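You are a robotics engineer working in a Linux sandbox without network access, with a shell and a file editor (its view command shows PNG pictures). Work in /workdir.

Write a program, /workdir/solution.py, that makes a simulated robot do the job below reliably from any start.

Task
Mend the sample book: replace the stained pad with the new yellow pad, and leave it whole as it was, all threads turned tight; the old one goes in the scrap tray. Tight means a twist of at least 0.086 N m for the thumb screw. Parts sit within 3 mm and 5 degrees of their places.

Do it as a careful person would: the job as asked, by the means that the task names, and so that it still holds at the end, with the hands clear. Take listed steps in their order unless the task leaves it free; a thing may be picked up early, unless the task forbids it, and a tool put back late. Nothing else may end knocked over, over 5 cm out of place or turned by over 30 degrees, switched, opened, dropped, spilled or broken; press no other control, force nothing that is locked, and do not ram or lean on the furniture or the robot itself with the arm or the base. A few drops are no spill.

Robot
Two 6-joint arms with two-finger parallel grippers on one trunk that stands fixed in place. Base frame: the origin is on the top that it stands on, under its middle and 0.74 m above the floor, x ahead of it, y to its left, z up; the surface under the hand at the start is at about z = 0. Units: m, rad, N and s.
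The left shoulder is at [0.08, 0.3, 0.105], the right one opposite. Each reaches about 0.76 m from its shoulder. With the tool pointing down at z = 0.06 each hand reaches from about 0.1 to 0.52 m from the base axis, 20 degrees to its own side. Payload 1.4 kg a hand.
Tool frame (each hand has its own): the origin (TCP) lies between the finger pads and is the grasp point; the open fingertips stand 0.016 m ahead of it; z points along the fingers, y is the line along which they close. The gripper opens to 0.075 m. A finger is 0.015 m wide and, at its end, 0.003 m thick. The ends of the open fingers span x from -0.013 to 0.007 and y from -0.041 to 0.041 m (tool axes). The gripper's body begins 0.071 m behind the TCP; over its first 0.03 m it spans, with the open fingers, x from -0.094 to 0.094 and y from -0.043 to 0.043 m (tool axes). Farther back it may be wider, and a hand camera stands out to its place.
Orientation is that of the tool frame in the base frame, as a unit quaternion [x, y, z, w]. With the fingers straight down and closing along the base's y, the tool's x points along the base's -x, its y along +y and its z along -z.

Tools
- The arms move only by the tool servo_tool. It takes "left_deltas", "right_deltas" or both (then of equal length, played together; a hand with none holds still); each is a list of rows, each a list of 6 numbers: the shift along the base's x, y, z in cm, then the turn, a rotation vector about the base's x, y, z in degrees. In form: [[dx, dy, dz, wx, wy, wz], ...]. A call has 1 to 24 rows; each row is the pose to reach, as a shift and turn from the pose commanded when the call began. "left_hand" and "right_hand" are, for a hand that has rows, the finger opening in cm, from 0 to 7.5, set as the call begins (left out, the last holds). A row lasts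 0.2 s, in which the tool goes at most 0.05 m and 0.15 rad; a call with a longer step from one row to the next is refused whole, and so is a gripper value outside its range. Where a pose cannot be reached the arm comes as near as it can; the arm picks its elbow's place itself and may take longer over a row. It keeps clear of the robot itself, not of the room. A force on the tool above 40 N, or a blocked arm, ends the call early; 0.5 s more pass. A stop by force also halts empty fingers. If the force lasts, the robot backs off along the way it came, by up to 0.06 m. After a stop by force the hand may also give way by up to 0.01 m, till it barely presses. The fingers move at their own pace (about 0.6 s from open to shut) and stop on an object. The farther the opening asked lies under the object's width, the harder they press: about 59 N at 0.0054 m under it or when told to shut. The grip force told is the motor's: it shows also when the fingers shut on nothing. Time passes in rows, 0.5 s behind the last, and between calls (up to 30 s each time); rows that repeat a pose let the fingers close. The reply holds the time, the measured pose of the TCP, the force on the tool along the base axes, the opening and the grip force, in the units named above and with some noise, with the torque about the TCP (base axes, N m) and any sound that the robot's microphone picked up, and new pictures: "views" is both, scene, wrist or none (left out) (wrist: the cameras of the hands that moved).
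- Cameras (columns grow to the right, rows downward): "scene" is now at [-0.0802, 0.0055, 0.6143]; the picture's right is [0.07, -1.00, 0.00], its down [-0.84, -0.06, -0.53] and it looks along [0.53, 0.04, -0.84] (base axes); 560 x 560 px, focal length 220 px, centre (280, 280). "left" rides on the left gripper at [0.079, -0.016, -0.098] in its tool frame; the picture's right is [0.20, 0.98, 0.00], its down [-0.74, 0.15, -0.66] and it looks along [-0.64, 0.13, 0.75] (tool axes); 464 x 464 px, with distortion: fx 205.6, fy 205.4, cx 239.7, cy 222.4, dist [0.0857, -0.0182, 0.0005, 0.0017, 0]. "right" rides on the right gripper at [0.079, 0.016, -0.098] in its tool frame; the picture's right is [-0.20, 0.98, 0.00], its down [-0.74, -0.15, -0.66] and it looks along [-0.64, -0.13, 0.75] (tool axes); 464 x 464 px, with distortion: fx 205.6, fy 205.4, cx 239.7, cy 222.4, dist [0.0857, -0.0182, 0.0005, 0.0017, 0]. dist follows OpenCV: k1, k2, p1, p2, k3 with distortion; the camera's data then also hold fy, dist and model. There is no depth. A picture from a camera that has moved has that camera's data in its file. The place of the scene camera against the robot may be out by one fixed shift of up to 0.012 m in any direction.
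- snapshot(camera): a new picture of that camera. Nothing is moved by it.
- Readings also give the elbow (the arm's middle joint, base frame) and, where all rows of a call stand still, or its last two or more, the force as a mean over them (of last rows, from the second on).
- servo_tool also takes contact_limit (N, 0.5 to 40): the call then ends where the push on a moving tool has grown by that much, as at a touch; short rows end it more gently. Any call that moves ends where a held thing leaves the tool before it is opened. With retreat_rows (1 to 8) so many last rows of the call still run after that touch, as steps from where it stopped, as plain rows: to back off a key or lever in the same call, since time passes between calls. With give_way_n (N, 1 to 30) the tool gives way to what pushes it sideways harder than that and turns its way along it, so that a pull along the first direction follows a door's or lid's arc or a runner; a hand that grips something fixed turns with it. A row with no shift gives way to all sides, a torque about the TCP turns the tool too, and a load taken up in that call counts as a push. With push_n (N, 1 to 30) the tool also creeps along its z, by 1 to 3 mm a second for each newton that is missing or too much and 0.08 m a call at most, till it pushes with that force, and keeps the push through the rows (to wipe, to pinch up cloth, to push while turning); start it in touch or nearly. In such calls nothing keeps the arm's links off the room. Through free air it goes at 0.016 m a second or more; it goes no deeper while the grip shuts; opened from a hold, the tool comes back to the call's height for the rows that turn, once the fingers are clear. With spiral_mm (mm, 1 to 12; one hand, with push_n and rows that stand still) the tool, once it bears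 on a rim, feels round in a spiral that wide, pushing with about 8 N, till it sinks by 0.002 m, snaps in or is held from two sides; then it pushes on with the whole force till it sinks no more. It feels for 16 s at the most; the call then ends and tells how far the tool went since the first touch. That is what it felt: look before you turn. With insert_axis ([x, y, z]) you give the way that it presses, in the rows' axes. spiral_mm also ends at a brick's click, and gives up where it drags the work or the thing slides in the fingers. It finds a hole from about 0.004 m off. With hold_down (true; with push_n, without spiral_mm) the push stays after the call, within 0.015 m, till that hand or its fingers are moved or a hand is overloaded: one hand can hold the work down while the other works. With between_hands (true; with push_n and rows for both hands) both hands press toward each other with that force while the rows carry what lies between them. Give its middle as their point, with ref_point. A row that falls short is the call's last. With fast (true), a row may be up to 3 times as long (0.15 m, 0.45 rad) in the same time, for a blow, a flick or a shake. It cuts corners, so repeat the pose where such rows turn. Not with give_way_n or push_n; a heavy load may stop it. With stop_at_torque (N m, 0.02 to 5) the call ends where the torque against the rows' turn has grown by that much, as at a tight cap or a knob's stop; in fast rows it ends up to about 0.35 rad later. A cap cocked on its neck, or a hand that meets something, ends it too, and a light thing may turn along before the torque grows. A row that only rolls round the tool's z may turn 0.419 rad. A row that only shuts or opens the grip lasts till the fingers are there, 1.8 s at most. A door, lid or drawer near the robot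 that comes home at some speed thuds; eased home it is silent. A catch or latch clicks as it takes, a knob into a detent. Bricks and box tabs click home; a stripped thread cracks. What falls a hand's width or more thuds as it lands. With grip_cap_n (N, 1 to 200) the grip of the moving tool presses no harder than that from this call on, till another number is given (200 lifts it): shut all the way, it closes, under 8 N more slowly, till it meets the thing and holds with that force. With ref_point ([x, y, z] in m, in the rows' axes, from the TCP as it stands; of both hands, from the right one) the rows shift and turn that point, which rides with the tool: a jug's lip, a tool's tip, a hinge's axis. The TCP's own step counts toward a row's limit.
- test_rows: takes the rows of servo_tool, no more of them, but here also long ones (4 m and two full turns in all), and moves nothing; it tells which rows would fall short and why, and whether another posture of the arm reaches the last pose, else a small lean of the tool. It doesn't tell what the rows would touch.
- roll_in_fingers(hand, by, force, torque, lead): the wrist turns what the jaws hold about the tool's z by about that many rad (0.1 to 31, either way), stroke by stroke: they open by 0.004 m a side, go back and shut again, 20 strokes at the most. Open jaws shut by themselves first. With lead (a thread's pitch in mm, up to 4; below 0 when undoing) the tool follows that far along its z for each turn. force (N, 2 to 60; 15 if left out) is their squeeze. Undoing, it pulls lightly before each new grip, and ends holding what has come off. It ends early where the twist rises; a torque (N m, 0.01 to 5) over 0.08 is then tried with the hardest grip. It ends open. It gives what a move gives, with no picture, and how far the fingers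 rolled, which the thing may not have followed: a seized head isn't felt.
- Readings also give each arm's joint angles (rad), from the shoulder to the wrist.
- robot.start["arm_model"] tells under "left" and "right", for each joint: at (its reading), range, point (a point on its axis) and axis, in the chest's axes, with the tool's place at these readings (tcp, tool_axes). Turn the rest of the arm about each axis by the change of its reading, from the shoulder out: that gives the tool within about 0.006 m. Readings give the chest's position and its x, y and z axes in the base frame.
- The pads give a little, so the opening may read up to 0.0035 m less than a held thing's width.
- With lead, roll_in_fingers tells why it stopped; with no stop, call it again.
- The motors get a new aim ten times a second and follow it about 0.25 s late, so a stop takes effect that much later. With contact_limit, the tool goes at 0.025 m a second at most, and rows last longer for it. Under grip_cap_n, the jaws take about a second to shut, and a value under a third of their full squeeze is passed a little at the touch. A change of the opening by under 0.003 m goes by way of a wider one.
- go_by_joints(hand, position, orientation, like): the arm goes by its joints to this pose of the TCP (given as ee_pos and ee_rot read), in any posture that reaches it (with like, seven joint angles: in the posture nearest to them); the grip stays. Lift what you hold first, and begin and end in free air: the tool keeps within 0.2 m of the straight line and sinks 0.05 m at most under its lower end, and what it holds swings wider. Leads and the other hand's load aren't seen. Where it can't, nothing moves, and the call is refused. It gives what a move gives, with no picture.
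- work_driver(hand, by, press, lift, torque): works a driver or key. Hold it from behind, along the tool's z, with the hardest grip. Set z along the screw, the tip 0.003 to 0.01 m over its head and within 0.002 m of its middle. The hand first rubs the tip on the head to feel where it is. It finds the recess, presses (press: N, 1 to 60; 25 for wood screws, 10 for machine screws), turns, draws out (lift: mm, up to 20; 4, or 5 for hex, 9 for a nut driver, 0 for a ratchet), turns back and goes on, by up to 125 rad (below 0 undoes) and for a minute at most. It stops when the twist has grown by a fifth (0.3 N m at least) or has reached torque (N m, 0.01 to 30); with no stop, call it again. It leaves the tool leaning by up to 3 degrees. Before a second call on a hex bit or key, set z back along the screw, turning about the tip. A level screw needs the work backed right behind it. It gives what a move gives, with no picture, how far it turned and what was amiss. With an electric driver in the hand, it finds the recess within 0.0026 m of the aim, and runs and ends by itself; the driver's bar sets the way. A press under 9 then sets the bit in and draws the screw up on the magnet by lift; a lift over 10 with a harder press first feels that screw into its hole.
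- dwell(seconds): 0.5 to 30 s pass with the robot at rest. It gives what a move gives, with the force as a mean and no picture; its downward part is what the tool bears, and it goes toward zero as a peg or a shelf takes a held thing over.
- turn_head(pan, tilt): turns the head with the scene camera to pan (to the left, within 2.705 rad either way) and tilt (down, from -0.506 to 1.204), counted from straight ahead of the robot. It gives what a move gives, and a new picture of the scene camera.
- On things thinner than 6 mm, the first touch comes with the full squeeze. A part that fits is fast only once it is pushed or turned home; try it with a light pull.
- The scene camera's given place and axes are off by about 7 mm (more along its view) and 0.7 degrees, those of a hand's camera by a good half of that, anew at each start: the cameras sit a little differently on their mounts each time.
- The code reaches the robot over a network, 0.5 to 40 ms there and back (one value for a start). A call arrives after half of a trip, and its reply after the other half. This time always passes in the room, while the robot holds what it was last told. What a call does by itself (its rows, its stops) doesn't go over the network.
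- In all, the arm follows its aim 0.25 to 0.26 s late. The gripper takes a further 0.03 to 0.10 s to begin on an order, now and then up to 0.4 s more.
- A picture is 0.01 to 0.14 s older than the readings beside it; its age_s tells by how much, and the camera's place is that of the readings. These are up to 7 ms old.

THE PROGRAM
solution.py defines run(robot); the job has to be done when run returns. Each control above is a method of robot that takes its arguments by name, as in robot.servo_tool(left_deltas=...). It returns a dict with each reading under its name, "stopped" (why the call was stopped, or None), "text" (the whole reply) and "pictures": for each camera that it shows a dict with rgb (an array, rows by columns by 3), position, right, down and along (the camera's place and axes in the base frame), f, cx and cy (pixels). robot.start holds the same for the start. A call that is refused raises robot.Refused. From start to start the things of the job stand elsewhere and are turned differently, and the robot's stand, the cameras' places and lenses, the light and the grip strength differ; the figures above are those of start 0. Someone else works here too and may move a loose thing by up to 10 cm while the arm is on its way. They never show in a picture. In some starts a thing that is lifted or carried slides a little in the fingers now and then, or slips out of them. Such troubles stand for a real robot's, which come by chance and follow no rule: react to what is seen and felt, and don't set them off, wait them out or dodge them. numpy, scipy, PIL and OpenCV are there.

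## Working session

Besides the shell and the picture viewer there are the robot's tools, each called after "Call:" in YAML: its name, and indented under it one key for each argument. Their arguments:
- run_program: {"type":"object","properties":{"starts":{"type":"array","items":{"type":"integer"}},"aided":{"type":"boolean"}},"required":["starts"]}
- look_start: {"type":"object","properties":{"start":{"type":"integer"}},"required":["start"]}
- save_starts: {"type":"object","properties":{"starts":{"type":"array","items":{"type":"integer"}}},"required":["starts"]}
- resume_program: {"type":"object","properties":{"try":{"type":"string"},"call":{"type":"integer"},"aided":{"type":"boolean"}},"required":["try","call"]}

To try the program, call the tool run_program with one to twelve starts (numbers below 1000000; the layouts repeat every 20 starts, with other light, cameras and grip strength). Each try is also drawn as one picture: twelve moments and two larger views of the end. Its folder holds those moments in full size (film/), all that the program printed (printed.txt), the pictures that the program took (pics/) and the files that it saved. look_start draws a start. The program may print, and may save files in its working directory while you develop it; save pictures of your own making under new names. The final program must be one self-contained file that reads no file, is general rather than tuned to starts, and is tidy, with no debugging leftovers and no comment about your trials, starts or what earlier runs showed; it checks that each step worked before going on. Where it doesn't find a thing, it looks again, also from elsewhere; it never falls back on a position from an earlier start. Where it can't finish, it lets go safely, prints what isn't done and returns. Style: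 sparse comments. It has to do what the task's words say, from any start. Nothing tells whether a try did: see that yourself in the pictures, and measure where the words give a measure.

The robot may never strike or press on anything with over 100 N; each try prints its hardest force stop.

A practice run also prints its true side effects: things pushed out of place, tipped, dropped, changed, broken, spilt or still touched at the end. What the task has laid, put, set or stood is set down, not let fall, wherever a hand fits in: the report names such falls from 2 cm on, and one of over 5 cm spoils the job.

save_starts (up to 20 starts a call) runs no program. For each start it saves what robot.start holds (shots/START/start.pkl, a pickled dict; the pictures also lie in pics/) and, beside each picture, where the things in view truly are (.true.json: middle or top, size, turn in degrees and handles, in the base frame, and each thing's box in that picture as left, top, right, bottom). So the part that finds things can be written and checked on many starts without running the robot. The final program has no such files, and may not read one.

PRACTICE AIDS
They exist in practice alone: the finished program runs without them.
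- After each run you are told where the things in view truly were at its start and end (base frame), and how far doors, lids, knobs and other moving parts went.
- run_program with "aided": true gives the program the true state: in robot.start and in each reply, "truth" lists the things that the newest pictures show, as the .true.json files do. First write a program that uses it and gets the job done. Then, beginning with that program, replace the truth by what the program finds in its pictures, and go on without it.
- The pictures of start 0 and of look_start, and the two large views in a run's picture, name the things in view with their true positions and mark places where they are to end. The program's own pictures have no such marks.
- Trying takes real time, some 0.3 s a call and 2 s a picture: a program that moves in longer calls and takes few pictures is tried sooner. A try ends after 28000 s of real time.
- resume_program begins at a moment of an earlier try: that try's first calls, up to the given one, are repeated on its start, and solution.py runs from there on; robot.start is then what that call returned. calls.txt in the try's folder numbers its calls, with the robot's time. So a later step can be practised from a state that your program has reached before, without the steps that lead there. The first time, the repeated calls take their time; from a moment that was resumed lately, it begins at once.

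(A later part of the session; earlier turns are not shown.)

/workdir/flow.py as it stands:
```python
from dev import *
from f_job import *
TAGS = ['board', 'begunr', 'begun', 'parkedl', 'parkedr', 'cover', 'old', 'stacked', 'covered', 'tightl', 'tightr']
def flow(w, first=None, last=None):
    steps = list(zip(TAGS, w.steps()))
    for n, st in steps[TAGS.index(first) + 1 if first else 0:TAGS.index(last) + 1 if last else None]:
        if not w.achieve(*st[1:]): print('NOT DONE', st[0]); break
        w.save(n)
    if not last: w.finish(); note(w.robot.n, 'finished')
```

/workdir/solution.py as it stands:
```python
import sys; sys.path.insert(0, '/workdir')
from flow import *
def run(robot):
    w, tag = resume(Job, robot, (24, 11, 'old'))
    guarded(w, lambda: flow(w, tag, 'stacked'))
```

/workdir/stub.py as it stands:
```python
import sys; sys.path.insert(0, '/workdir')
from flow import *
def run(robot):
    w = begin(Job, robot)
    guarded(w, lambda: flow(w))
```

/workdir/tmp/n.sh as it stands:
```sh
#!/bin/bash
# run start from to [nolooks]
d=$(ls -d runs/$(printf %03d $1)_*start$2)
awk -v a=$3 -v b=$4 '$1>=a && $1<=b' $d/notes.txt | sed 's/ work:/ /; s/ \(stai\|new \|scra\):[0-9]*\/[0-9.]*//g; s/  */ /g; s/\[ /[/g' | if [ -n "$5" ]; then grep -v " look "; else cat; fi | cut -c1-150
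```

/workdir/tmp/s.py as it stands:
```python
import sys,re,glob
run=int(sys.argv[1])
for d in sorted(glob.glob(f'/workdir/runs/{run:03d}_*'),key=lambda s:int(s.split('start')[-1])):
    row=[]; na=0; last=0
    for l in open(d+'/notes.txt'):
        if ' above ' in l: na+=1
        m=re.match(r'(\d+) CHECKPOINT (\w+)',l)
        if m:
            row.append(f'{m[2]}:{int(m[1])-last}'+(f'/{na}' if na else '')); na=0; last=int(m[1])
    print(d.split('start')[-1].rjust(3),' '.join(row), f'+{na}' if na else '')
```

```bash
cd /workdir; tmp/n.sh 25 11 0 400; cat runs/025_start11/printed.txt
```

```text
302 look l [1.3 1.7 93.7] jump [-0.4 0. 0.2 0. 0. 0.1] book [2.1 -1.5 3.3 3.2] w1 0.78 329/0.80 book:300/0.50 left:33/0.48 righ:21/0.38
302 book [2.1 -1.46 3.35 -2.03 2.81 3.15] true ([4, 0, 32], 3.0, 2)
303 look l [1.3 1.7 93.7] jump [0. -0. 0. 0. 0. -0.] book [2.5 -1.7 3.6 3.2] w0 0.79 326/0.81 book:285/0.52 left:32/0.50 righ:24/0.42
305 look l [5.2 1.3 51. ] jump [0.3 0.4 -0.2 0. -0.1 0. ] book [2.8 -1.4 3.3 3.3] w1 0.73 320/0.74 book:212/0.66 left:42/0.74 righ:24/0.83
311 look l [4.4 3.5 46.9] jump [-0.2 0.2 -0.4 0.1 0.1 -0. ] book [4.1 -1.1 3.1 3.3] w0 0.77 320/0.76 book:137/0.82 left:42/0.71 righ:31/0.81
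311 book gripped [4.05 -1.1 3.14 -1.63 0.03 3.27] true ([4, 0, 32], 3.0, 2)
327 look l [2.6 0. 92.2] jump [-0.2 -0.5 0.4 -0.1 0. -0. ] book [-0.2 0.3 0.8 -1.1] w0 0.80 341/0.82 book:205/0.57 left:34/0.50 righ:22/0.32
327 book [-0.2 0.29 0.81 -0.39 -0.36 -1.1 ] true ([0, 0, 29], 0.0, 0)
328 look l [2.7 -0. 92.2] jump [0. -0. -0. 0. 0. 0.] book [-0.3 0.5 0. -1. ] w0 0.79 339/0.81 book:208/0.54 left:33/0.45 righ:22/0.41
331 look l [-59.5 228.2 63. ] jump [0.2 -0.2 0.1 -0. -0.2 0.1] book [-0.3 0.5 0. -1. ] w1 0.87 200/0.89 cove:211/0.62
331 found 0.68 [-60.2 224.52 20. -0. -0. 0.04] true ([-60, 225, 25], 0.0, 0)
333 look l [-58.5 228.4 40.8] jump [-0.3 0.5 -0.1 0.1 0.2 -0. ] book [-0.3 0.5 0. -1. ] w2 0.88 172/0.90 cove:193/0.63
337 look l [-59.6 228. 39.6] jump [0.3 -0.1 0.3 -0. -0.1 -0.1] book [-0.3 0.5 0. -1. ] w0 0.87 168/0.89 cove:193/0.62
339 look l [-59.7 228.1 39.7] jump [-0. -0.1 -0.1 -0.1 0. 0. ] book [-0.3 0.5 0. -1. ] w0 0.85 161/0.88 cove:211/0.62
342 look l [-59. 228.1 73.4] jump [-0.2 0. 0.2 -0. -0.1 0. ] book [-0.2 0.5 0. -1. ] w0 0.86 184/0.89 book:10/0.50 cove:230/0.51
342 lifted [-58.71 224.95 54.01 0.22 -0.91 0.05] true ([-59, 225, 58], 0.0, 1)
344 CHECKPOINT overn t=593
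345 look l [3.1 4.5 73.3] jump [0.5 -0.4 -1.1 0.1 0. -0.1] book [-0.2 0.5 0. -1. ] w0 0.81 322/0.83 book:40/0.00 left:35/0.51 righ:28/0.57
351 look l [-0.7 3.4 68.2] jump [-0.6 -0.2 -0.1 0.1 0. -0.1] book [-0.2 0.5 0. -1. ] w0 0.86 307/0.87 book:31/0.23 left:39/0.56 righ:30/0.60
359 look l [0.4 3.4 68.2] jump [0.1 0.2 0. 0. -0. 0.1] book [-0.2 0.5 0. -1. ] w0 0.83 321/0.84 book:30/0.37 left:38/0.63 righ:28/0.54
359 above [0.72 -0.09 14.88 0.04 -0.13 0.06] true ([1, 0, 53], -1.0, 0)
360 pressed [-0.74 1.14 3.11 1.66 1.66 0.1 ] true ([0, 1, 41], -1.0, 2)
362 look l [0.1 3.7 54.1] jump [-0.2 0.1 0.3 0. 0. -0. ] book [-0.3 0.5 0. -1. ] w0 0.77 336/0.79 book:55/0.30 left:41/0.68 righ:31/0.74
362 down [0.34 0.27 0.62 -1.15 0.3 -0.18] true ([0, 0, 39], -1.0, 1)
367 look l [0.1 3.9 73.4] jump [0.2 -0.3 -0.2 -0. -0. -0. ] book [-0.2 0.5 -0. -1. ] w1 0.76 353/0.77 book:71/0.04 left:37/0.46 righ:28/0.50
367 stacked 0.55 [0.8 0.09 -1.08 -1.28 0.49 -0.41] true ([0, 0, 39], -1.0, 0)
367 CHECKPOINT stacked t=618
```

```bash
cd /workdir; cp stub.py solution.py; rm -rf old/src_ctx8; cp -r src old/src_ctx8
```

```text
(no output)
```

Call:
run_program:
  starts: [0,7,11,15,18,19,2,4,6,10,12,14]
  aided: true

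```text
start 0: the program ran to its end; ended at 1320 s after 895 calls; force stops 0; side effects: none; picture: runs/026_start0/film.png
truly, at the start (base frame, m): blue pad middle [0.332, 0.023, 0.02], turned -90.0 degrees; green pad middle [0.332, 0.023, 0.029], turned -90.0 degrees; yellow pad middle [0.272, 0.248, 0.025], turned -90.0 degrees; titled cover middle [0.332, 0.023, 0.045], turned -90.0 degrees; thumb screw middle [0.347, 0.078, 0.049], turned -90.0 degrees; thumb screw middle [0.347, -0.032, 0.049], turned -90.0 degrees; stained pad middle [0.332, 0.023, 0.038], turned -90.0 degrees; scrap tray top [0.277, -0.202, 0.016], turned -90.0 degrees; scrap tray middle [0.277, -0.202, 0.023], turned -90.0 degrees; leaflet middle [0.635, 0.119, 0.133], turned -92.0 degrees; grey work board middle [0.357, 0.023, 0.012], turned -90.0 degrees; back cover middle [0.332, 0.023, 0.029], turned -90.0 degrees; blue paste cloth middle [0.282, -0.62, 0.027], its own corners [[0.344, -0.62, 0.015], [0.302, -0.696, 0.006], [0.351, -0.654, 0.006], [0.242, -0.529, 0.001]], 20% lying open; rag tray middle [0.387, -0.632, 0.007], turned -90.0 degrees; yellow duster middle [0.514, -0.643, 0.024], its own corners [[0.421, -0.615, 0.007], [0.455, -0.665, 0.006], [0.565, -0.721, 0.006], [0.52, -0.542, 0.016]], 25% lying open
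truly, at the end (base frame, m): blue pad middle [0.332, 0.024, 0.02], turned -91.0 degrees; green pad middle [0.332, 0.024, 0.029], turned -91.0 degrees; yellow pad middle [0.332, 0.024, 0.038], turned -91.0 degrees; titled cover middle [0.332, 0.023, 0.045], turned -91.0 degrees; thumb screw middle [0.347, 0.078, 0.049], turned 7.0 degrees; thumb screw middle [0.347, -0.032, 0.049], turned -10.0 degrees; stained pad middle [0.276, -0.203, 0.021], turned -90.0 degrees; scrap tray top [0.277, -0.202, 0.016], turned -90.0 degrees; scrap tray middle [0.277, -0.202, 0.023], turned -90.0 degrees; blue paste cloth middle [0.282, -0.62, 0.027], its own corners [[0.344, -0.62, 0.015], [0.302, -0.696, 0.006], [0.351, -0.654, 0.006], [0.242, -0.529, 0.001]], 20% lying open; rag tray middle [0.387, -0.632, 0.007], turned -90.0 degrees; back cover middle [0.332, 0.023, 0.029], turned -90.0 degrees; grey work board middle [0.357, 0.023, 0.012], turned -90.0 degrees; yellow duster middle [0.514, -0.643, 0.024], its own corners [[0.421, -0.615, 0.007], [0.455, -0.665, 0.006], [0.565, -0.721, 0.006], [0.52, -0.542, 0.016]], 25% lying open; leaflet middle [0.635, 0.119, 0.133], turned -92.0 degrees
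Trouble: the cover would not go on the posts.
Trouble: the cover slipped out of the fingers.

start 7: the program ran to its end; ended at 1040 s after 615 calls; force stops 0; side effects: none; picture: runs/026_start7/film.png
truly, at the start (base frame, m): blue pad middle [0.332, 0.123, 0.02], turned -90.0 degrees; green pad middle [0.332, 0.123, 0.029], turned -90.0 degrees; yellow pad middle [0.272, 0.348, 0.025], turned -90.0 degrees; titled cover middle [0.332, 0.123, 0.045], turned -90.0 degrees; thumb screw middle [0.347, 0.178, 0.049], turned -90.0 degrees; thumb screw middle [0.347, 0.068, 0.049], turned -90.0 degrees; stained pad middle [0.332, 0.123, 0.038], turned -90.0 degrees; scrap tray top [0.277, -0.102, 0.016], turned -90.0 degrees; grey work board middle [0.357, 0.123, 0.012], turned -90.0 degrees; back cover middle [0.332, 0.123, 0.029], turned -90.0 degrees; scrap tray middle [0.277, -0.102, 0.023], turned -90.0 degrees; rag tray middle [0.387, -0.532, 0.007], turned -90.0 degrees; blue paste cloth middle [0.282, -0.52, 0.027], its own corners [[0.344, -0.52, 0.015], [0.302, -0.596, 0.006], [0.351, -0.554, 0.006], [0.242, -0.429, 0.001]], 20% lying open; leaflet middle [0.637, 0.117, 0.133], turned -93.0 degrees; yellow duster middle [0.514, -0.543, 0.024], its own corners [[0.421, -0.515, 0.007], [0.455, -0.565, 0.006], [0.565, -0.621, 0.006], [0.52, -0.442, 0.016]], 25% lying open
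truly, at the end (base frame, m): blue pad middle [0.332, 0.123, 0.02], turned -90.0 degrees; green pad middle [0.332, 0.123, 0.029], turned -90.0 degrees; yellow pad middle [0.333, 0.123, 0.038], turned -90.0 degrees; titled cover middle [0.333, 0.124, 0.045], turned -91.0 degrees; thumb screw middle [0.348, 0.178, 0.049], turned 20.0 degrees; thumb screw middle [0.347, 0.068, 0.049], turned 12.0 degrees; stained pad middle [0.276, -0.102, 0.021], turned -90.0 degrees; scrap tray top [0.277, -0.102, 0.016], turned -90.0 degrees; blue paste cloth middle [0.282, -0.52, 0.027], its own corners [[0.344, -0.52, 0.015], [0.302, -0.596, 0.006], [0.351, -0.554, 0.006], [0.242, -0.429, 0.001]], 20% lying open; rag tray middle [0.387, -0.532, 0.007], turned -90.0 degrees; back cover middle [0.332, 0.123, 0.029], turned -90.0 degrees; grey work board middle [0.357, 0.123, 0.012], turned -90.0 degrees; scrap tray middle [0.277, -0.102, 0.023], turned -90.0 degrees; yellow duster middle [0.514, -0.543, 0.024], its own corners [[0.421, -0.515, 0.007], [0.455, -0.565, 0.006], [0.565, -0.621, 0.006], [0.52, -0.442, 0.016]], 25% lying open; leaflet middle [0.637, 0.117, 0.133], turned -93.0 degrees

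start 11: the program ran to its end; ended at 1065 s after 638 calls; force stops 0; side effects: none; picture: runs/026_start11/film.png
truly, at the start (base frame, m): blue pad middle [0.282, 0.123, 0.02], turned -90.0 degrees; green pad middle [0.282, 0.123, 0.029], turned -90.0 degrees; yellow pad middle [0.222, 0.348, 0.025], turned -90.0 degrees; titled cover middle [0.282, 0.123, 0.045], turned -90.0 degrees; thumb screw middle [0.297, 0.178, 0.049], turned -90.0 degrees; thumb screw middle [0.297, 0.068, 0.049], turned -90.0 degrees; stained pad middle [0.282, 0.123, 0.038], turned -90.0 degrees; scrap tray top [0.227, -0.102, 0.016], turned -90.0 degrees; grey work board middle [0.307, 0.123, 0.012], turned -90.0 degrees; back cover middle [0.282, 0.123, 0.029], turned -90.0 degrees; rag tray middle [0.337, -0.532, 0.007], turned -90.0 degrees; yellow duster middle [0.464, -0.543, 0.024], its own corners [[0.371, -0.515, 0.007], [0.405, -0.565, 0.006], [0.515, -0.621, 0.006], [0.47, -0.442, 0.016]], 25% lying open; scrap tray middle [0.227, -0.102, 0.023], turned -90.0 degrees; blue paste cloth middle [0.232, -0.52, 0.027], its own corners [[0.294, -0.52, 0.015], [0.252, -0.596, 0.006], [0.301, -0.554, 0.006], [0.192, -0.429, 0.001]], 20% lying open; leaflet middle [0.591, 0.016, 0.133], turned -91.0 degrees
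truly, at the end (base frame, m): blue pad middle [0.282, 0.123, 0.02], turned -91.0 degrees; green pad middle [0.283, 0.123, 0.029], turned -91.0 degrees; yellow pad middle [0.283, 0.124, 0.038], turned -90.0 degrees; titled cover middle [0.283, 0.123, 0.045], turned -90.0 degrees; thumb screw middle [0.298, 0.178, 0.049], turned -78.0 degrees; thumb screw middle [0.297, 0.068, 0.049], turned 15.0 degrees; stained pad middle [0.228, -0.101, 0.021], turned -89.0 degrees; scrap tray top [0.227, -0.102, 0.016], turned -90.0 degrees; blue paste cloth middle [0.232, -0.52, 0.027], its own corners [[0.294, -0.52, 0.015], [0.252, -0.596, 0.006], [0.301, -0.554, 0.006], [0.192, -0.429, 0.001]], 20% lying open; rag tray middle [0.337, -0.532, 0.007], turned -90.0 degrees; back cover middle [0.282, 0.123, 0.029], turned -90.0 degrees; grey work board middle [0.307, 0.123, 0.012], turned -90.0 degrees; yellow duster middle [0.464, -0.543, 0.024], its own corners [[0.371, -0.515, 0.007], [0.405, -0.565, 0.006], [0.515, -0.621, 0.006], [0.47, -0.442, 0.016]], 25% lying open; scrap tray middle [0.227, -0.102, 0.023], turned -90.0 degrees; leaflet middle [0.591, 0.016, 0.133], turned -91.0 degrees

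start 15: the program ran to its end; ended at 1154 s after 700 calls; force stops 0; side effects: none; picture: runs/026_start15/film.png
truly, at the start (base frame, m): blue pad middle [0.282, 0.023, 0.02], turned -90.0 degrees; green pad middle [0.282, 0.023, 0.029], turned -90.0 degrees; yellow pad middle [0.222, 0.248, 0.025], turned -90.0 degrees; titled cover middle [0.282, 0.023, 0.045], turned -90.0 degrees; thumb screw middle [0.297, 0.078, 0.049], turned -90.0 degrees; thumb screw middle [0.297, -0.032, 0.049], turned -90.0 degrees; stained pad middle [0.282, 0.023, 0.038], turned -90.0 degrees; scrap tray top [0.227, -0.202, 0.016], turned -90.0 degrees; scrap tray middle [0.227, -0.202, 0.023], turned -90.0 degrees; grey work board middle [0.307, 0.023, 0.012], turned -90.0 degrees; back cover middle [0.282, 0.023, 0.029], turned -90.0 degrees; leaflet middle [0.581, 0.028, 0.133], turned -93.0 degrees; rag tray middle [0.337, -0.632, 0.007], turned -90.0 degrees; yellow duster middle [0.464, -0.643, 0.024], its own corners [[0.371, -0.615, 0.007], [0.405, -0.665, 0.006], [0.515, -0.721, 0.006], [0.47, -0.542, 0.016]], 25% lying open; blue paste cloth middle [0.232, -0.62, 0.027], its own corners [[0.294, -0.62, 0.015], [0.252, -0.696, 0.006], [0.301, -0.654, 0.006], [0.192, -0.529, 0.001]], 20% lying open
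truly, at the end (base frame, m): blue pad middle [0.282, 0.023, 0.02], turned -90.0 degrees; green pad middle [0.282, 0.023, 0.029], turned -90.0 degrees; yellow pad middle [0.282, 0.024, 0.038], turned -90.0 degrees; titled cover middle [0.282, 0.023, 0.045], turned -91.0 degrees; thumb screw middle [0.297, 0.078, 0.049], turned 18.0 degrees; thumb screw middle [0.296, -0.032, 0.049], turned 7.0 degrees; stained pad middle [0.227, -0.201, 0.021], turned -90.0 degrees; scrap tray top [0.227, -0.202, 0.016], turned -90.0 degrees; scrap tray middle [0.227, -0.202, 0.023], turned -90.0 degrees; blue paste cloth middle [0.232, -0.62, 0.027], its own corners [[0.294, -0.62, 0.015], [0.252, -0.696, 0.006], [0.301, -0.654, 0.006], [0.192, -0.529, 0.001]], 20% lying open; rag tray middle [0.337, -0.632, 0.007], turned -90.0 degrees; back cover middle [0.282, 0.023, 0.029], turned -90.0 degrees; grey work board middle [0.307, 0.023, 0.012], turned -90.0 degrees; yellow duster middle [0.464, -0.643, 0.024], its own corners [[0.371, -0.615, 0.007], [0.405, -0.665, 0.006], [0.515, -0.721, 0.006], [0.47, -0.542, 0.016]], 25% lying open

start 18: the program ran to its end; ended at 1086 s after 659 calls; force stops 0; side effects: none; picture: runs/026_start18/film.png
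truly, at the start (base frame, m): blue pad middle [0.282, 0.123, 0.02], turned -90.0 degrees; green pad middle [0.282, 0.123, 0.029], turned -90.0 degrees; yellow pad middle [0.222, 0.348, 0.025], turned -90.0 degrees; titled cover middle [0.282, 0.123, 0.045], turned -90.0 degrees; thumb screw middle [0.297, 0.178, 0.049], turned -90.0 degrees; thumb screw middle [0.297, 0.068, 0.049], turned -90.0 degrees; stained pad middle [0.282, 0.123, 0.038], turned -90.0 degrees; scrap tray top [0.227, -0.102, 0.016], turned -90.0 degrees; grey work board middle [0.307, 0.123, 0.012], turned -90.0 degrees; back cover middle [0.282, 0.123, 0.029], turned -90.0 degrees; rag tray middle [0.337, -0.532, 0.007], turned -90.0 degrees; yellow duster middle [0.464, -0.543, 0.024], its own corners [[0.371, -0.515, 0.007], [0.405, -0.565, 0.006], [0.515, -0.621, 0.006], [0.47, -0.442, 0.016]], 25% lying open; scrap tray middle [0.227, -0.102, 0.023], turned -90.0 degrees; blue paste cloth middle [0.232, -0.52, 0.027], its own corners [[0.294, -0.52, 0.015], [0.252, -0.596, 0.006], [0.301, -0.554, 0.006], [0.192, -0.429, 0.001]], 20% lying open; leaflet middle [0.579, 0.049, 0.133], turned -91.0 degrees
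truly, at the end (base frame, m): blue pad middle [0.282, 0.123, 0.02], turned -91.0 degrees; green pad middle [0.282, 0.123, 0.029], turned -91.0 degrees; yellow pad middle [0.282, 0.124, 0.038], turned -91.0 degrees; titled cover middle [0.282, 0.124, 0.045], turned -91.0 degrees; thumb screw middle [0.297, 0.178, 0.049], turned -11.0 degrees; thumb screw middle [0.296, 0.068, 0.049], turned -5.0 degrees; stained pad middle [0.227, -0.101, 0.021], turned -90.0 degrees; scrap tray top [0.227, -0.102, 0.016], turned -90.0 degrees; blue paste cloth middle [0.232, -0.52, 0.027], its own corners [[0.294, -0.52, 0.015], [0.252, -0.596, 0.006], [0.301, -0.554, 0.006], [0.192, -0.429, 0.001]], 20% lying open; rag tray middle [0.337, -0.532, 0.007], turned -90.0 degrees; back cover middle [0.282, 0.123, 0.029], turned -90.0 degrees; grey work board middle [0.307, 0.123, 0.012], turned -90.0 degrees; scrap tray middle [0.227, -0.102, 0.023], turned -90.0 degrees; yellow duster middle [0.464, -0.543, 0.024], its own corners [[0.371, -0.515, 0.007], [0.405, -0.565, 0.006], [0.515, -0.621, 0.006], [0.47, -0.442, 0.016]], 25% lying open; leaflet middle [0.579, 0.049, 0.133], turned -91.0 degrees

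start 19: the program ran to its end; ended at 1347 s after 832 calls; force stops 0; side effects: none; picture: runs/026_start19/film.png
truly, at the start (base frame, m): blue pad middle [0.332, 0.073, 0.02], turned -90.0 degrees; green pad middle [0.332, 0.073, 0.029], turned -90.0 degrees; yellow pad middle [0.272, 0.298, 0.025], turned -90.0 degrees; titled cover middle [0.332, 0.073, 0.045], turned -90.0 degrees; thumb screw middle [0.347, 0.128, 0.049], turned -90.0 degrees; thumb screw middle [0.347, 0.018, 0.049], turned -90.0 degrees; stained pad middle [0.332, 0.073, 0.038], turned -90.0 degrees; scrap tray top [0.277, -0.152, 0.016], turned -90.0 degrees; scrap tray middle [0.277, -0.152, 0.023], turned -90.0 degrees; grey work board middle [0.357, 0.073, 0.012], turned -90.0 degrees; back cover middle [0.332, 0.073, 0.029], turned -90.0 degrees; rag tray middle [0.387, -0.582, 0.007], turned -90.0 degrees; blue paste cloth middle [0.282, -0.57, 0.027], its own corners [[0.344, -0.57, 0.015], [0.302, -0.646, 0.006], [0.351, -0.604, 0.006], [0.242, -0.479, 0.001]], 20% lying open; leaflet middle [0.635, 0.062, 0.133], turned -86.0 degrees; yellow duster middle [0.514, -0.593, 0.024], its own corners [[0.421, -0.565, 0.007], [0.455, -0.615, 0.006], [0.565, -0.671, 0.006], [0.52, -0.492, 0.016]], 25% lying open
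truly, at the end (base frame, m): blue pad middle [0.332, 0.073, 0.021], turned -91.0 degrees; green pad middle [0.332, 0.073, 0.03], turned -91.0 degrees; yellow pad middle [0.332, 0.073, 0.039], turned -91.0 degrees; titled cover middle [0.331, 0.073, 0.047], turned -91.0 degrees; thumb screw middle [0.347, 0.128, 0.05], turned -28.0 degrees; thumb screw middle [0.346, 0.018, 0.052], turned -10.0 degrees; stained pad middle [0.277, -0.152, 0.021], turned -90.0 degrees; scrap tray top [0.277, -0.152, 0.016], turned -90.0 degrees; blue paste cloth middle [0.282, -0.57, 0.027], its own corners [[0.344, -0.57, 0.015], [0.302, -0.646, 0.006], [0.351, -0.604, 0.006], [0.242, -0.479, 0.001]], 20% lying open; scrap tray middle [0.277, -0.152, 0.023], turned -90.0 degrees; rag tray middle [0.387, -0.582, 0.007], turned -90.0 degrees; back cover middle [0.332, 0.073, 0.029], turned -90.0 degrees; grey work board middle [0.357, 0.073, 0.012], turned -90.0 degrees; yellow duster middle [0.514, -0.593, 0.024], its own corners [[0.421, -0.565, 0.007], [0.455, -0.615, 0.006], [0.565, -0.671, 0.006], [0.52, -0.492, 0.016]], 25% lying open; leaflet middle [0.635, 0.062, 0.133], turned -86.0 degrees
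Trouble: the left arm was stopped (stopped in row 18 (left hand): the held thing left the tool; the commanded pose is now the measured one).
Trouble: the left arm was stopped (stopped in row 13 (left hand): the held thing left the tool; the commanded pose is now the measured one).
Trouble: the left arm was stopped (stopped in row 11 (left hand): the held thing left the tool; the commanded pose is now the measured one).
Trouble: the left arm was stopped (stopped in row 12 (left hand): the held thing left the tool; the commanded pose is now the measured one).
Trouble: the left arm was stopped (stopped in row 11 (left hand): the held thing left the tool; the commanded pose is now the measured one).
Trouble: the left arm was stopped (stopped in row 11 (left hand): the held thing left the tool; the commanded pose is now the measured one).
Trouble: the left arm was stopped (stopped in row 13 (left hand): the held thing left the tool; the commanded pose is now the measured one).
Trouble: the left arm was stopped (stopped in row 12 (left hand): the held thing left the tool; the commanded pose is now the measured one).
Trouble: the left arm was stopped (stopped in row 12 (left hand): the held thing left the tool; the commanded pose is now the measured one).
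Trouble: the left arm was stopped (stopped in row 13 (left hand): the held thing left the tool; the commanded pose is now the measured one).
Trouble: the left arm was stopped (stopped in row 4 (left hand): the held thing left the tool; the commanded pose is now the measured one).
Trouble: the left arm was stopped (stopped in row 5 (left hand): the held thing left the tool; the commanded pose is now the measured one).

start 2: the program ran to its end; ended at 1116 s after 690 calls; force stops 0; side effects: none; picture: runs/026_start2/film.png
truly, at the start (base frame, m): blue pad middle [0.332, 0.023, 0.02], turned -90.0 degrees; green pad middle [0.332, 0.023, 0.029], turned -90.0 degrees; yellow pad middle [0.272, 0.248, 0.025], turned -90.0 degrees; titled cover middle [0.332, 0.023, 0.045], turned -90.0 degrees; thumb screw middle [0.347, 0.078, 0.049], turned -90.0 degrees; thumb screw middle [0.347, -0.032, 0.049], turned -90.0 degrees; stained pad middle [0.332, 0.023, 0.038], turned -90.0 degrees; scrap tray top [0.277, -0.202, 0.016], turned -90.0 degrees; scrap tray middle [0.277, -0.202, 0.023], turned -90.0 degrees; grey work board middle [0.357, 0.023, 0.012], turned -90.0 degrees; leaflet middle [0.637, 0.113, 0.133], turned -87.0 degrees; back cover middle [0.332, 0.023, 0.029], turned -90.0 degrees; blue paste cloth middle [0.282, -0.62, 0.027], its own corners [[0.344, -0.62, 0.015], [0.302, -0.696, 0.006], [0.351, -0.654, 0.006], [0.242, -0.529, 0.001]], 20% lying open; rag tray middle [0.387, -0.632, 0.007], turned -90.0 degrees; yellow duster middle [0.514, -0.643, 0.024], its own corners [[0.421, -0.615, 0.007], [0.455, -0.665, 0.006], [0.565, -0.721, 0.006], [0.52, -0.542, 0.016]], 25% lying open
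truly, at the end (base frame, m): blue pad middle [0.332, 0.023, 0.02], turned -90.0 degrees; green pad middle [0.332, 0.023, 0.029], turned -90.0 degrees; yellow pad middle [0.332, 0.024, 0.038], turned -91.0 degrees; titled cover middle [0.332, 0.024, 0.045], turned -91.0 degrees; thumb screw middle [0.347, 0.078, 0.049], turned 2.0 degrees; thumb screw middle [0.347, -0.032, 0.049], turned 12.0 degrees; stained pad middle [0.277, -0.202, 0.021], turned -90.0 degrees; scrap tray top [0.277, -0.202, 0.016], turned -90.0 degrees; scrap tray middle [0.277, -0.202, 0.023], turned -90.0 degrees; blue paste cloth middle [0.282, -0.62, 0.027], its own corners [[0.344, -0.62, 0.015], [0.302, -0.696, 0.006], [0.351, -0.654, 0.006], [0.242, -0.529, 0.001]], 20% lying open; rag tray middle [0.387, -0.632, 0.007], turned -90.0 degrees; back cover middle [0.332, 0.023, 0.029], turned -90.0 degrees; grey work board middle [0.357, 0.023, 0.012], turned -90.0 degrees; yellow duster middle [0.514, -0.643, 0.024], its own corners [[0.421, -0.615, 0.007], [0.455, -0.665, 0.006], [0.565, -0.721, 0.006], [0.52, -0.542, 0.016]], 25% lying open; leaflet middle [0.637, 0.113, 0.133], turned -87.0 degrees

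start 4: the program ran to its end; ended at 1038 s after 622 calls; force stops 0; side effects: none; picture: runs/026_start4/film.png
truly, at the start (base frame, m): blue pad middle [0.332, 0.073, 0.02], turned -90.0 degrees; green pad middle [0.332, 0.073, 0.029], turned -90.0 degrees; yellow pad middle [0.272, 0.298, 0.025], turned -90.0 degrees; titled cover middle [0.332, 0.073, 0.045], turned -90.0 degrees; thumb screw middle [0.347, 0.128, 0.049], turned -90.0 degrees; thumb screw middle [0.347, 0.018, 0.049], turned -90.0 degrees; stained pad middle [0.332, 0.073, 0.038], turned -90.0 degrees; scrap tray top [0.277, -0.152, 0.016], turned -90.0 degrees; scrap tray middle [0.277, -0.152, 0.023], turned -90.0 degrees; grey work board middle [0.357, 0.073, 0.012], turned -90.0 degrees; back cover middle [0.332, 0.073, 0.029], turned -90.0 degrees; rag tray middle [0.387, -0.582, 0.007], turned -90.0 degrees; blue paste cloth middle [0.282, -0.57, 0.027], its own corners [[0.344, -0.57, 0.015], [0.302, -0.646, 0.006], [0.351, -0.604, 0.006], [0.242, -0.479, 0.001]], 20% lying open; leaflet middle [0.641, 0.073, 0.133], turned -90.0 degrees; yellow duster middle [0.514, -0.593, 0.024], its own corners [[0.421, -0.565, 0.007], [0.455, -0.615, 0.006], [0.565, -0.671, 0.006], [0.52, -0.492, 0.016]], 25% lying open
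truly, at the end (base frame, m): blue pad middle [0.332, 0.073, 0.02], turned -91.0 degrees; green pad middle [0.332, 0.073, 0.029], turned -91.0 degrees; yellow pad middle [0.332, 0.073, 0.038], turned -91.0 degrees; titled cover middle [0.332, 0.073, 0.045], turned -91.0 degrees; thumb screw middle [0.347, 0.128, 0.049], turned -75.0 degrees; thumb screw middle [0.346, 0.018, 0.049], turned 2.0 degrees; stained pad middle [0.277, -0.15, 0.021], turned -90.0 degrees; scrap tray top [0.277, -0.152, 0.016], turned -90.0 degrees; blue paste cloth middle [0.282, -0.57, 0.027], its own corners [[0.344, -0.57, 0.015], [0.302, -0.646, 0.006], [0.351, -0.604, 0.006], [0.242, -0.479, 0.001]], 20% lying open; scrap tray middle [0.277, -0.152, 0.023], turned -90.0 degrees; rag tray middle [0.387, -0.582, 0.007], turned -90.0 degrees; back cover middle [0.332, 0.073, 0.029], turned -90.0 degrees; grey work board middle [0.357, 0.073, 0.012], turned -90.0 degrees; yellow duster middle [0.514, -0.593, 0.024], its own corners [[0.421, -0.565, 0.007], [0.455, -0.615, 0.006], [0.565, -0.671, 0.006], [0.52, -0.492, 0.016]], 25% lying open

start 6: the program ran to its end; ended at 1029 s after 627 calls; force stops 0; side effects: none; picture: runs/026_start6/film.png
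truly, at the start (base frame, m): blue pad middle [0.332, 0.073, 0.02], turned -90.0 degrees; green pad middle [0.332, 0.073, 0.029], turned -90.0 degrees; yellow pad middle [0.272, 0.298, 0.025], turned -90.0 degrees; titled cover middle [0.332, 0.073, 0.045], turned -90.0 degrees; thumb screw middle [0.347, 0.128, 0.049], turned -90.0 degrees; thumb screw middle [0.347, 0.018, 0.049], turned -90.0 degrees; stained pad middle [0.332, 0.073, 0.038], turned -90.0 degrees; scrap tray top [0.277, -0.152, 0.016], turned -90.0 degrees; scrap tray middle [0.277, -0.152, 0.023], turned -90.0 degrees; grey work board middle [0.357, 0.073, 0.012], turned -90.0 degrees; back cover middle [0.332, 0.073, 0.029], turned -90.0 degrees; leaflet middle [0.645, 0.097, 0.133], turned -89.0 degrees; rag tray middle [0.387, -0.582, 0.007], turned -90.0 degrees; blue paste cloth middle [0.282, -0.57, 0.027], its own corners [[0.344, -0.57, 0.015], [0.302, -0.646, 0.006], [0.351, -0.604, 0.006], [0.242, -0.479, 0.001]], 20% lying open; yellow duster middle [0.514, -0.593, 0.024], its own corners [[0.421, -0.565, 0.007], [0.455, -0.615, 0.006], [0.565, -0.671, 0.006], [0.52, -0.492, 0.016]], 25% lying open
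truly, at the end (base frame, m): blue pad middle [0.332, 0.073, 0.02], turned -90.0 degrees; green pad middle [0.332, 0.073, 0.029], turned -90.0 degrees; yellow pad middle [0.332, 0.074, 0.038], turned -90.0 degrees; titled cover middle [0.332, 0.074, 0.045], turned -90.0 degrees; thumb screw middle [0.347, 0.128, 0.049], turned 11.0 degrees; thumb screw middle [0.347, 0.018, 0.049], turned 5.0 degrees; stained pad middle [0.275, -0.153, 0.021], turned -90.0 degrees; scrap tray top [0.277, -0.152, 0.016], turned -90.0 degrees; scrap tray middle [0.277, -0.152, 0.023], turned -90.0 degrees; blue paste cloth middle [0.282, -0.57, 0.027], its own corners [[0.344, -0.57, 0.015], [0.302, -0.646, 0.006], [0.351, -0.604, 0.006], [0.242, -0.479, 0.001]], 20% lying open; rag tray middle [0.387, -0.582, 0.007], turned -90.0 degrees; back cover middle [0.332, 0.073, 0.029], turned -90.0 degrees; grey work board middle [0.357, 0.073, 0.012], turned -90.0 degrees; yellow duster middle [0.514, -0.593, 0.024], its own corners [[0.421, -0.565, 0.007], [0.455, -0.615, 0.006], [0.565, -0.671, 0.006], [0.52, -0.492, 0.016]], 25% lying open; leaflet middle [0.645, 0.097, 0.133], turned -89.0 degrees

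start 10: the program ran to its end; ended at 1617 s after 1081 calls; force stops 0; side effects: none; picture: runs/026_start10/film.png
truly, at the start (base frame, m): blue pad middle [0.332, -0.027, 0.02], turned -90.0 degrees; green pad middle [0.332, -0.027, 0.029], turned -90.0 degrees; yellow pad middle [0.272, 0.198, 0.025], turned -90.0 degrees; titled cover middle [0.332, -0.027, 0.045], turned -90.0 degrees; thumb screw middle [0.347, 0.028, 0.049], turned -90.0 degrees; thumb screw middle [0.347, -0.082, 0.049], turned -90.0 degrees; stained pad middle [0.332, -0.027, 0.038], turned -90.0 degrees; scrap tray top [0.277, -0.252, 0.016], turned -90.0 degrees; scrap tray middle [0.277, -0.252, 0.023], turned -90.0 degrees; grey work board middle [0.357, -0.027, 0.012], turned -90.0 degrees; back cover middle [0.332, -0.027, 0.029], turned -90.0 degrees; leaflet middle [0.634, -0.1, 0.133], turned -93.0 degrees; blue paste cloth middle [0.282, -0.67, 0.027], its own corners [[0.344, -0.67, 0.015], [0.302, -0.746, 0.006], [0.351, -0.704, 0.006], [0.242, -0.579, 0.001]], 20% lying open; rag tray middle [0.387, -0.682, 0.007], turned -90.0 degrees; yellow duster middle [0.514, -0.693, 0.024], its own corners [[0.421, -0.665, 0.007], [0.455, -0.715, 0.006], [0.565, -0.771, 0.006], [0.52, -0.592, 0.016]], 25% lying open
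truly, at the end (base frame, m): blue pad middle [0.333, -0.027, 0.02], turned -90.0 degrees; green pad middle [0.333, -0.027, 0.029], turned -90.0 degrees; yellow pad middle [0.333, -0.027, 0.038], turned -90.0 degrees; titled cover middle [0.333, -0.027, 0.045], turned -90.0 degrees; thumb screw middle [0.348, 0.027, 0.049], turned 16.0 degrees; thumb screw middle [0.347, -0.083, 0.049], turned 8.0 degrees; stained pad middle [0.278, -0.251, 0.021], turned -91.0 degrees; scrap tray top [0.277, -0.252, 0.016], turned -90.0 degrees; scrap tray middle [0.277, -0.252, 0.023], turned -90.0 degrees; blue paste cloth middle [0.282, -0.67, 0.027], its own corners [[0.344, -0.67, 0.015], [0.302, -0.746, 0.006], [0.351, -0.704, 0.006], [0.242, -0.579, 0.001]], 20% lying open; back cover middle [0.332, -0.027, 0.029], turned -90.0 degrees; grey work board middle [0.357, -0.027, 0.012], turned -90.0 degrees; rag tray middle [0.387, -0.682, 0.007], turned -90.0 degrees; yellow duster middle [0.514, -0.693, 0.024], its own corners [[0.421, -0.665, 0.007], [0.455, -0.715, 0.006], [0.565, -0.771, 0.006], [0.52, -0.592, 0.016]], 25% lying open; leaflet middle [0.634, -0.1, 0.133], turned -93.0 degrees
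Trouble: the cover would not go on the posts.

start 12: the program ran to its end; ended at 1092 s after 675 calls; force stops 0; side effects: none; picture: runs/026_start12/film.png
truly, at the start (base frame, m): blue pad middle [0.332, 0.023, 0.02], turned -90.0 degrees; green pad middle [0.332, 0.023, 0.029], turned -90.0 degrees; yellow pad middle [0.272, 0.248, 0.025], turned -90.0 degrees; titled cover middle [0.332, 0.023, 0.045], turned -90.0 degrees; thumb screw middle [0.347, 0.078, 0.049], turned -90.0 degrees; thumb screw middle [0.347, -0.032, 0.049], turned -90.0 degrees; stained pad middle [0.332, 0.023, 0.038], turned -90.0 degrees; scrap tray top [0.277, -0.202, 0.016], turned -90.0 degrees; scrap tray middle [0.277, -0.202, 0.023], turned -90.0 degrees; grey work board middle [0.357, 0.023, 0.012], turned -90.0 degrees; back cover middle [0.332, 0.023, 0.029], turned -90.0 degrees; leaflet middle [0.627, 0.059, 0.133], turned -90.0 degrees; blue paste cloth middle [0.282, -0.62, 0.027], its own corners [[0.344, -0.62, 0.015], [0.302, -0.696, 0.006], [0.351, -0.654, 0.006], [0.242, -0.529, 0.001]], 20% lying open; rag tray middle [0.387, -0.632, 0.007], turned -90.0 degrees; yellow duster middle [0.514, -0.643, 0.024], its own corners [[0.421, -0.615, 0.007], [0.455, -0.665, 0.006], [0.565, -0.721, 0.006], [0.52, -0.542, 0.016]], 25% lying open
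truly, at the end (base frame, m): blue pad middle [0.332, 0.023, 0.02], turned -91.0 degrees; green pad middle [0.332, 0.023, 0.029], turned -91.0 degrees; yellow pad middle [0.332, 0.024, 0.038], turned -91.0 degrees; titled cover middle [0.332, 0.024, 0.045], turned -91.0 degrees; thumb screw middle [0.347, 0.078, 0.049], turned 9.0 degrees; thumb screw middle [0.346, -0.032, 0.049], turned 15.0 degrees; stained pad middle [0.273, -0.202, 0.021], turned -89.0 degrees; scrap tray top [0.277, -0.202, 0.016], turned -90.0 degrees; scrap tray middle [0.277, -0.202, 0.023], turned -90.0 degrees; blue paste cloth middle [0.282, -0.62, 0.027], its own corners [[0.344, -0.62, 0.015], [0.302, -0.696, 0.006], [0.351, -0.654, 0.006], [0.242, -0.529, 0.001]], 20% lying open; rag tray middle [0.387, -0.632, 0.007], turned -90.0 degrees; back cover middle [0.332, 0.023, 0.029], turned -90.0 degrees; grey work board middle [0.357, 0.023, 0.012], turned -90.0 degrees; yellow duster middle [0.514, -0.643, 0.024], its own corners [[0.421, -0.615, 0.007], [0.455, -0.665, 0.006], [0.565, -0.721, 0.006], [0.52, -0.542, 0.016]], 25% lying open

start 14: the program ran to its end; ended at 1087 s after 657 calls; force stops 0; side effects: none; picture: runs/026_start14/film.png
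truly, at the start (base frame, m): blue pad middle [0.332, 0.023, 0.02], turned -90.0 degrees; green pad middle [0.332, 0.023, 0.029], turned -90.0 degrees; yellow pad middle [0.272, 0.248, 0.025], turned -90.0 degrees; titled cover middle [0.332, 0.023, 0.045], turned -90.0 degrees; thumb screw middle [0.347, 0.078, 0.049], turned -90.0 degrees; thumb screw middle [0.347, -0.032, 0.049], turned -90.0 degrees; stained pad middle [0.332, 0.023, 0.038], turned -90.0 degrees; scrap tray top [0.277, -0.202, 0.016], turned -90.0 degrees; scrap tray middle [0.277, -0.202, 0.023], turned -90.0 degrees; grey work board middle [0.357, 0.023, 0.012], turned -90.0 degrees; back cover middle [0.332, 0.023, 0.029], turned -90.0 degrees; leaflet middle [0.63, 0.017, 0.133], turned -92.0 degrees; blue paste cloth middle [0.282, -0.62, 0.027], its own corners [[0.344, -0.62, 0.015], [0.302, -0.696, 0.006], [0.351, -0.654, 0.006], [0.242, -0.529, 0.001]], 20% lying open; rag tray middle [0.387, -0.632, 0.007], turned -90.0 degrees; yellow duster middle [0.514, -0.643, 0.024], its own corners [[0.421, -0.615, 0.007], [0.455, -0.665, 0.006], [0.565, -0.721, 0.006], [0.52, -0.542, 0.016]], 25% lying open
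truly, at the end (base frame, m): blue pad middle [0.332, 0.023, 0.02], turned -91.0 degrees; green pad middle [0.332, 0.023, 0.029], turned -91.0 degrees; yellow pad middle [0.332, 0.024, 0.038], turned -91.0 degrees; titled cover middle [0.332, 0.024, 0.045], turned -91.0 degrees; thumb screw middle [0.347, 0.078, 0.049], turned 14.0 degrees; thumb screw middle [0.347, -0.032, 0.049], turned 5.0 degrees; stained pad middle [0.276, -0.203, 0.021], turned -90.0 degrees; scrap tray top [0.277, -0.202, 0.016], turned -90.0 degrees; scrap tray middle [0.277, -0.202, 0.023], turned -90.0 degrees; blue paste cloth middle [0.282, -0.62, 0.027], its own corners [[0.344, -0.62, 0.015], [0.302, -0.696, 0.006], [0.351, -0.654, 0.006], [0.242, -0.529, 0.001]], 20% lying open; rag tray middle [0.387, -0.632, 0.007], turned -90.0 degrees; back cover middle [0.332, 0.023, 0.029], turned -90.0 degrees; grey work board middle [0.357, 0.023, 0.012], turned -90.0 degrees; yellow duster middle [0.514, -0.643, 0.024], its own corners [[0.421, -0.615, 0.007], [0.455, -0.665, 0.006], [0.565, -0.721, 0.006], [0.52, -0.542, 0.016]], 25% lying open
```

```bash
cd /workdir; python tmp/s.py 26; grep -n "TROUBLE\|CHECKPOINT" runs/026_start19/notes.txt | cut -c1-120
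```

```text
  0 board:0 begunr:8 begun:10 parkedl:107/1 parkedr:107/1 cover:32 old:46 overn:21 stacked:14/1 overc:20 overc:227/9 covered:20/1 overl:23 inl:28/1 tightl:87 overr:25 inr:25/1 tightr:92 
  2 board:0 begunr:8 begun:10 parkedl:106/1 parkedr:119/1 cover:33 old:45 overn:16 stacked:20/1 overc:18 covered:33/1 overl:35 inl:41/1 tightl:83 overr:18 inr:26/1 tightr:76 
  4 board:0 begunr:8 begun:10 parkedl:95/1 parkedr:98/1 cover:31 old:37 overn:18 stacked:16/1 overc:19 covered:27/1 overl:20 inl:23/1 tightl:90 overr:20 inr:21/1 tightr:86 
  6 board:0 begunr:8 begun:10 parkedl:99/1 parkedr:105/1 cover:32 old:42 overn:16 stacked:16/1 overc:19 covered:19/1 overl:22 inl:30/1 tightl:76 overr:24 inr:23/1 tightr:83 
  7 board:0 begunr:9 begun:10 parkedl:97/1 parkedr:105/1 cover:33 old:38 overn:18 stacked:23/1 overc:19 covered:14/1 overl:21 inl:20/1 tightl:79 overr:15 inr:31/1 tightr:80 
 10 board:0 begunr:8 begun:9 parkedl:101/1 parkedr:109/1 cover:33 old:47 overn:16 stacked:40/2 overc:21 overc:223/9 covered:58/3 overl:20 inl:30/1 tightl:85 overr:25 overr:147/5 inr:25/1 tightr:80 
 11 board:0 begunr:9 begun:10 parkedl:88/1 parkedr:96/1 cover:31 old:38 overn:17 stacked:16/1 overc:20 covered:29/3 overl:25 inl:35/1 tightl:78 overr:25 inr:44/1 tightr:74 
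 12 board:0 begunr:8 begun:10 parkedl:107/1 parkedr:121/1 cover:36 old:45 overn:16 stacked:30/1 overc:18 covered:11/1 overl:25 inl:22/1 tightl:85 overr:25 inr:28/1 tightr:85 
 14 board:0 begunr:8 begun:10 parkedl:97/1 parkedr:105/1 cover:34 old:45 overn:18 stacked:26/1 overc:19 covered:12/1 overl:23 inl:28/1 tightl:77 overr:23 inr:33/1 tightr:95 
 15 board:0 begunr:8 begun:9 parkedl:97/1 parkedr:108/1 cover:31 old:47 overn:16 stacked:37/2 overc:18 covered:30/3 overl:23 inl:63/3 tightl:81 overr:22 inr:22/1 tightr:84 
 18 board:0 begunr:9 begun:10 parkedl:92/1 parkedr:97/1 cover:33 old:40 overn:16 stacked:42/3 overc:20 covered:15/1 overl:22 inl:55/2 tightl:79 overr:28 inr:25/1 tightr:73 
 19 board:0 begunr:8 begun:10 parkedl:107/1 parkedr:103/1 cover:32 old:36 overn:15 stacked:16/1 overc:19 covered:87/8 overl:28 inl:22/1 tightl:77 overr:30 inr:26/1 inr:28 inr:21 inr:10 inr:10 inr:28 inr:10 inr:10 inr:10 inr:23 inr:11 inr:25 inr:12 tightr:15 
1:0 CHECKPOINT board t=0
6:8 CHECKPOINT begunr t=14
11:18 CHECKPOINT begun t=32
43:125 CHECKPOINT parkedl t=216
73:228 CHECKPOINT parkedr t=404
90:260 CHECKPOINT cover t=463
110:296 CHECKPOINT old t=528
120:311 CHECKPOINT overn t=561
129:327 CHECKPOINT stacked t=579
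140:346 CHECKPOINT overc t=612
194:433 CHECKPOINT covered t=696
205:461 CHECKPOINT overl t=735
216:483 CHECKPOINT inl t=758
246:560 CHECKPOINT tightl t=900
257:590 CHECKPOINT overr t=944
268:616 CHECKPOINT inr t=970
276:644 TROUBLE Trouble('the left arm was stopped (stopped in row 18 (left hand): the held thing left the tool; the comm
277:644 CHECKPOINT inr t=1020
282:665 TROUBLE Trouble('the left arm was stopped (stopped in row 13 (left hand): the held thing left the tool; the comm
283:665 CHECKPOINT inr t=1056
286:675 TROUBLE Trouble('the left arm was stopped (stopped in row 11 (left hand): the held thing left the tool; the comm
287:675 CHECKPOINT inr t=1074
290:685 TROUBLE Trouble('the left arm was stopped (stopped in row 12 (left hand): the held thing left the tool; the comm
291:685 CHECKPOINT inr t=1090
300:713 TROUBLE Trouble('the left arm was stopped (stopped in row 11 (left hand): the held thing left the tool; the comm
301:713 CHECKPOINT inr t=1142
304:723 TROUBLE Trouble('the left arm was stopped (stopped in row 11 (left hand): the held thing left the tool; the comm
305:723 CHECKPOINT inr t=1159
308:733 TROUBLE Trouble('the left arm was stopped (stopped in row 13 (left hand): the held thing left the tool; the comm
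309:733 CHECKPOINT inr t=1176
312:743 TROUBLE Trouble('the left arm was stopped (stopped in row 12 (left hand): the held thing left the tool; the comm
313:743 CHECKPOINT inr t=1194
320:766 TROUBLE Trouble('the left arm was stopped (stopped in row 12 (left hand): the held thing left the tool; the comm
321:766 CHECKPOINT inr t=1234
324:777 TROUBLE Trouble('the left arm was stopped (stopped in row 13 (left hand): the held thing left the tool; the comm
325:777 CHECKPOINT inr t=1253
334:802 TROUBLE Trouble('the left arm was stopped (stopped in row 4 (left hand): the held thing left the tool; the comma
335:802 CHECKPOINT inr t=1297
340:814 TROUBLE Trouble('the left arm was stopped (stopped in row 5 (left hand): the held thing left the tool; the comma
341:814 CHECKPOINT inr t=1316
350:829 CHECKPOINT tightr t=1339
```

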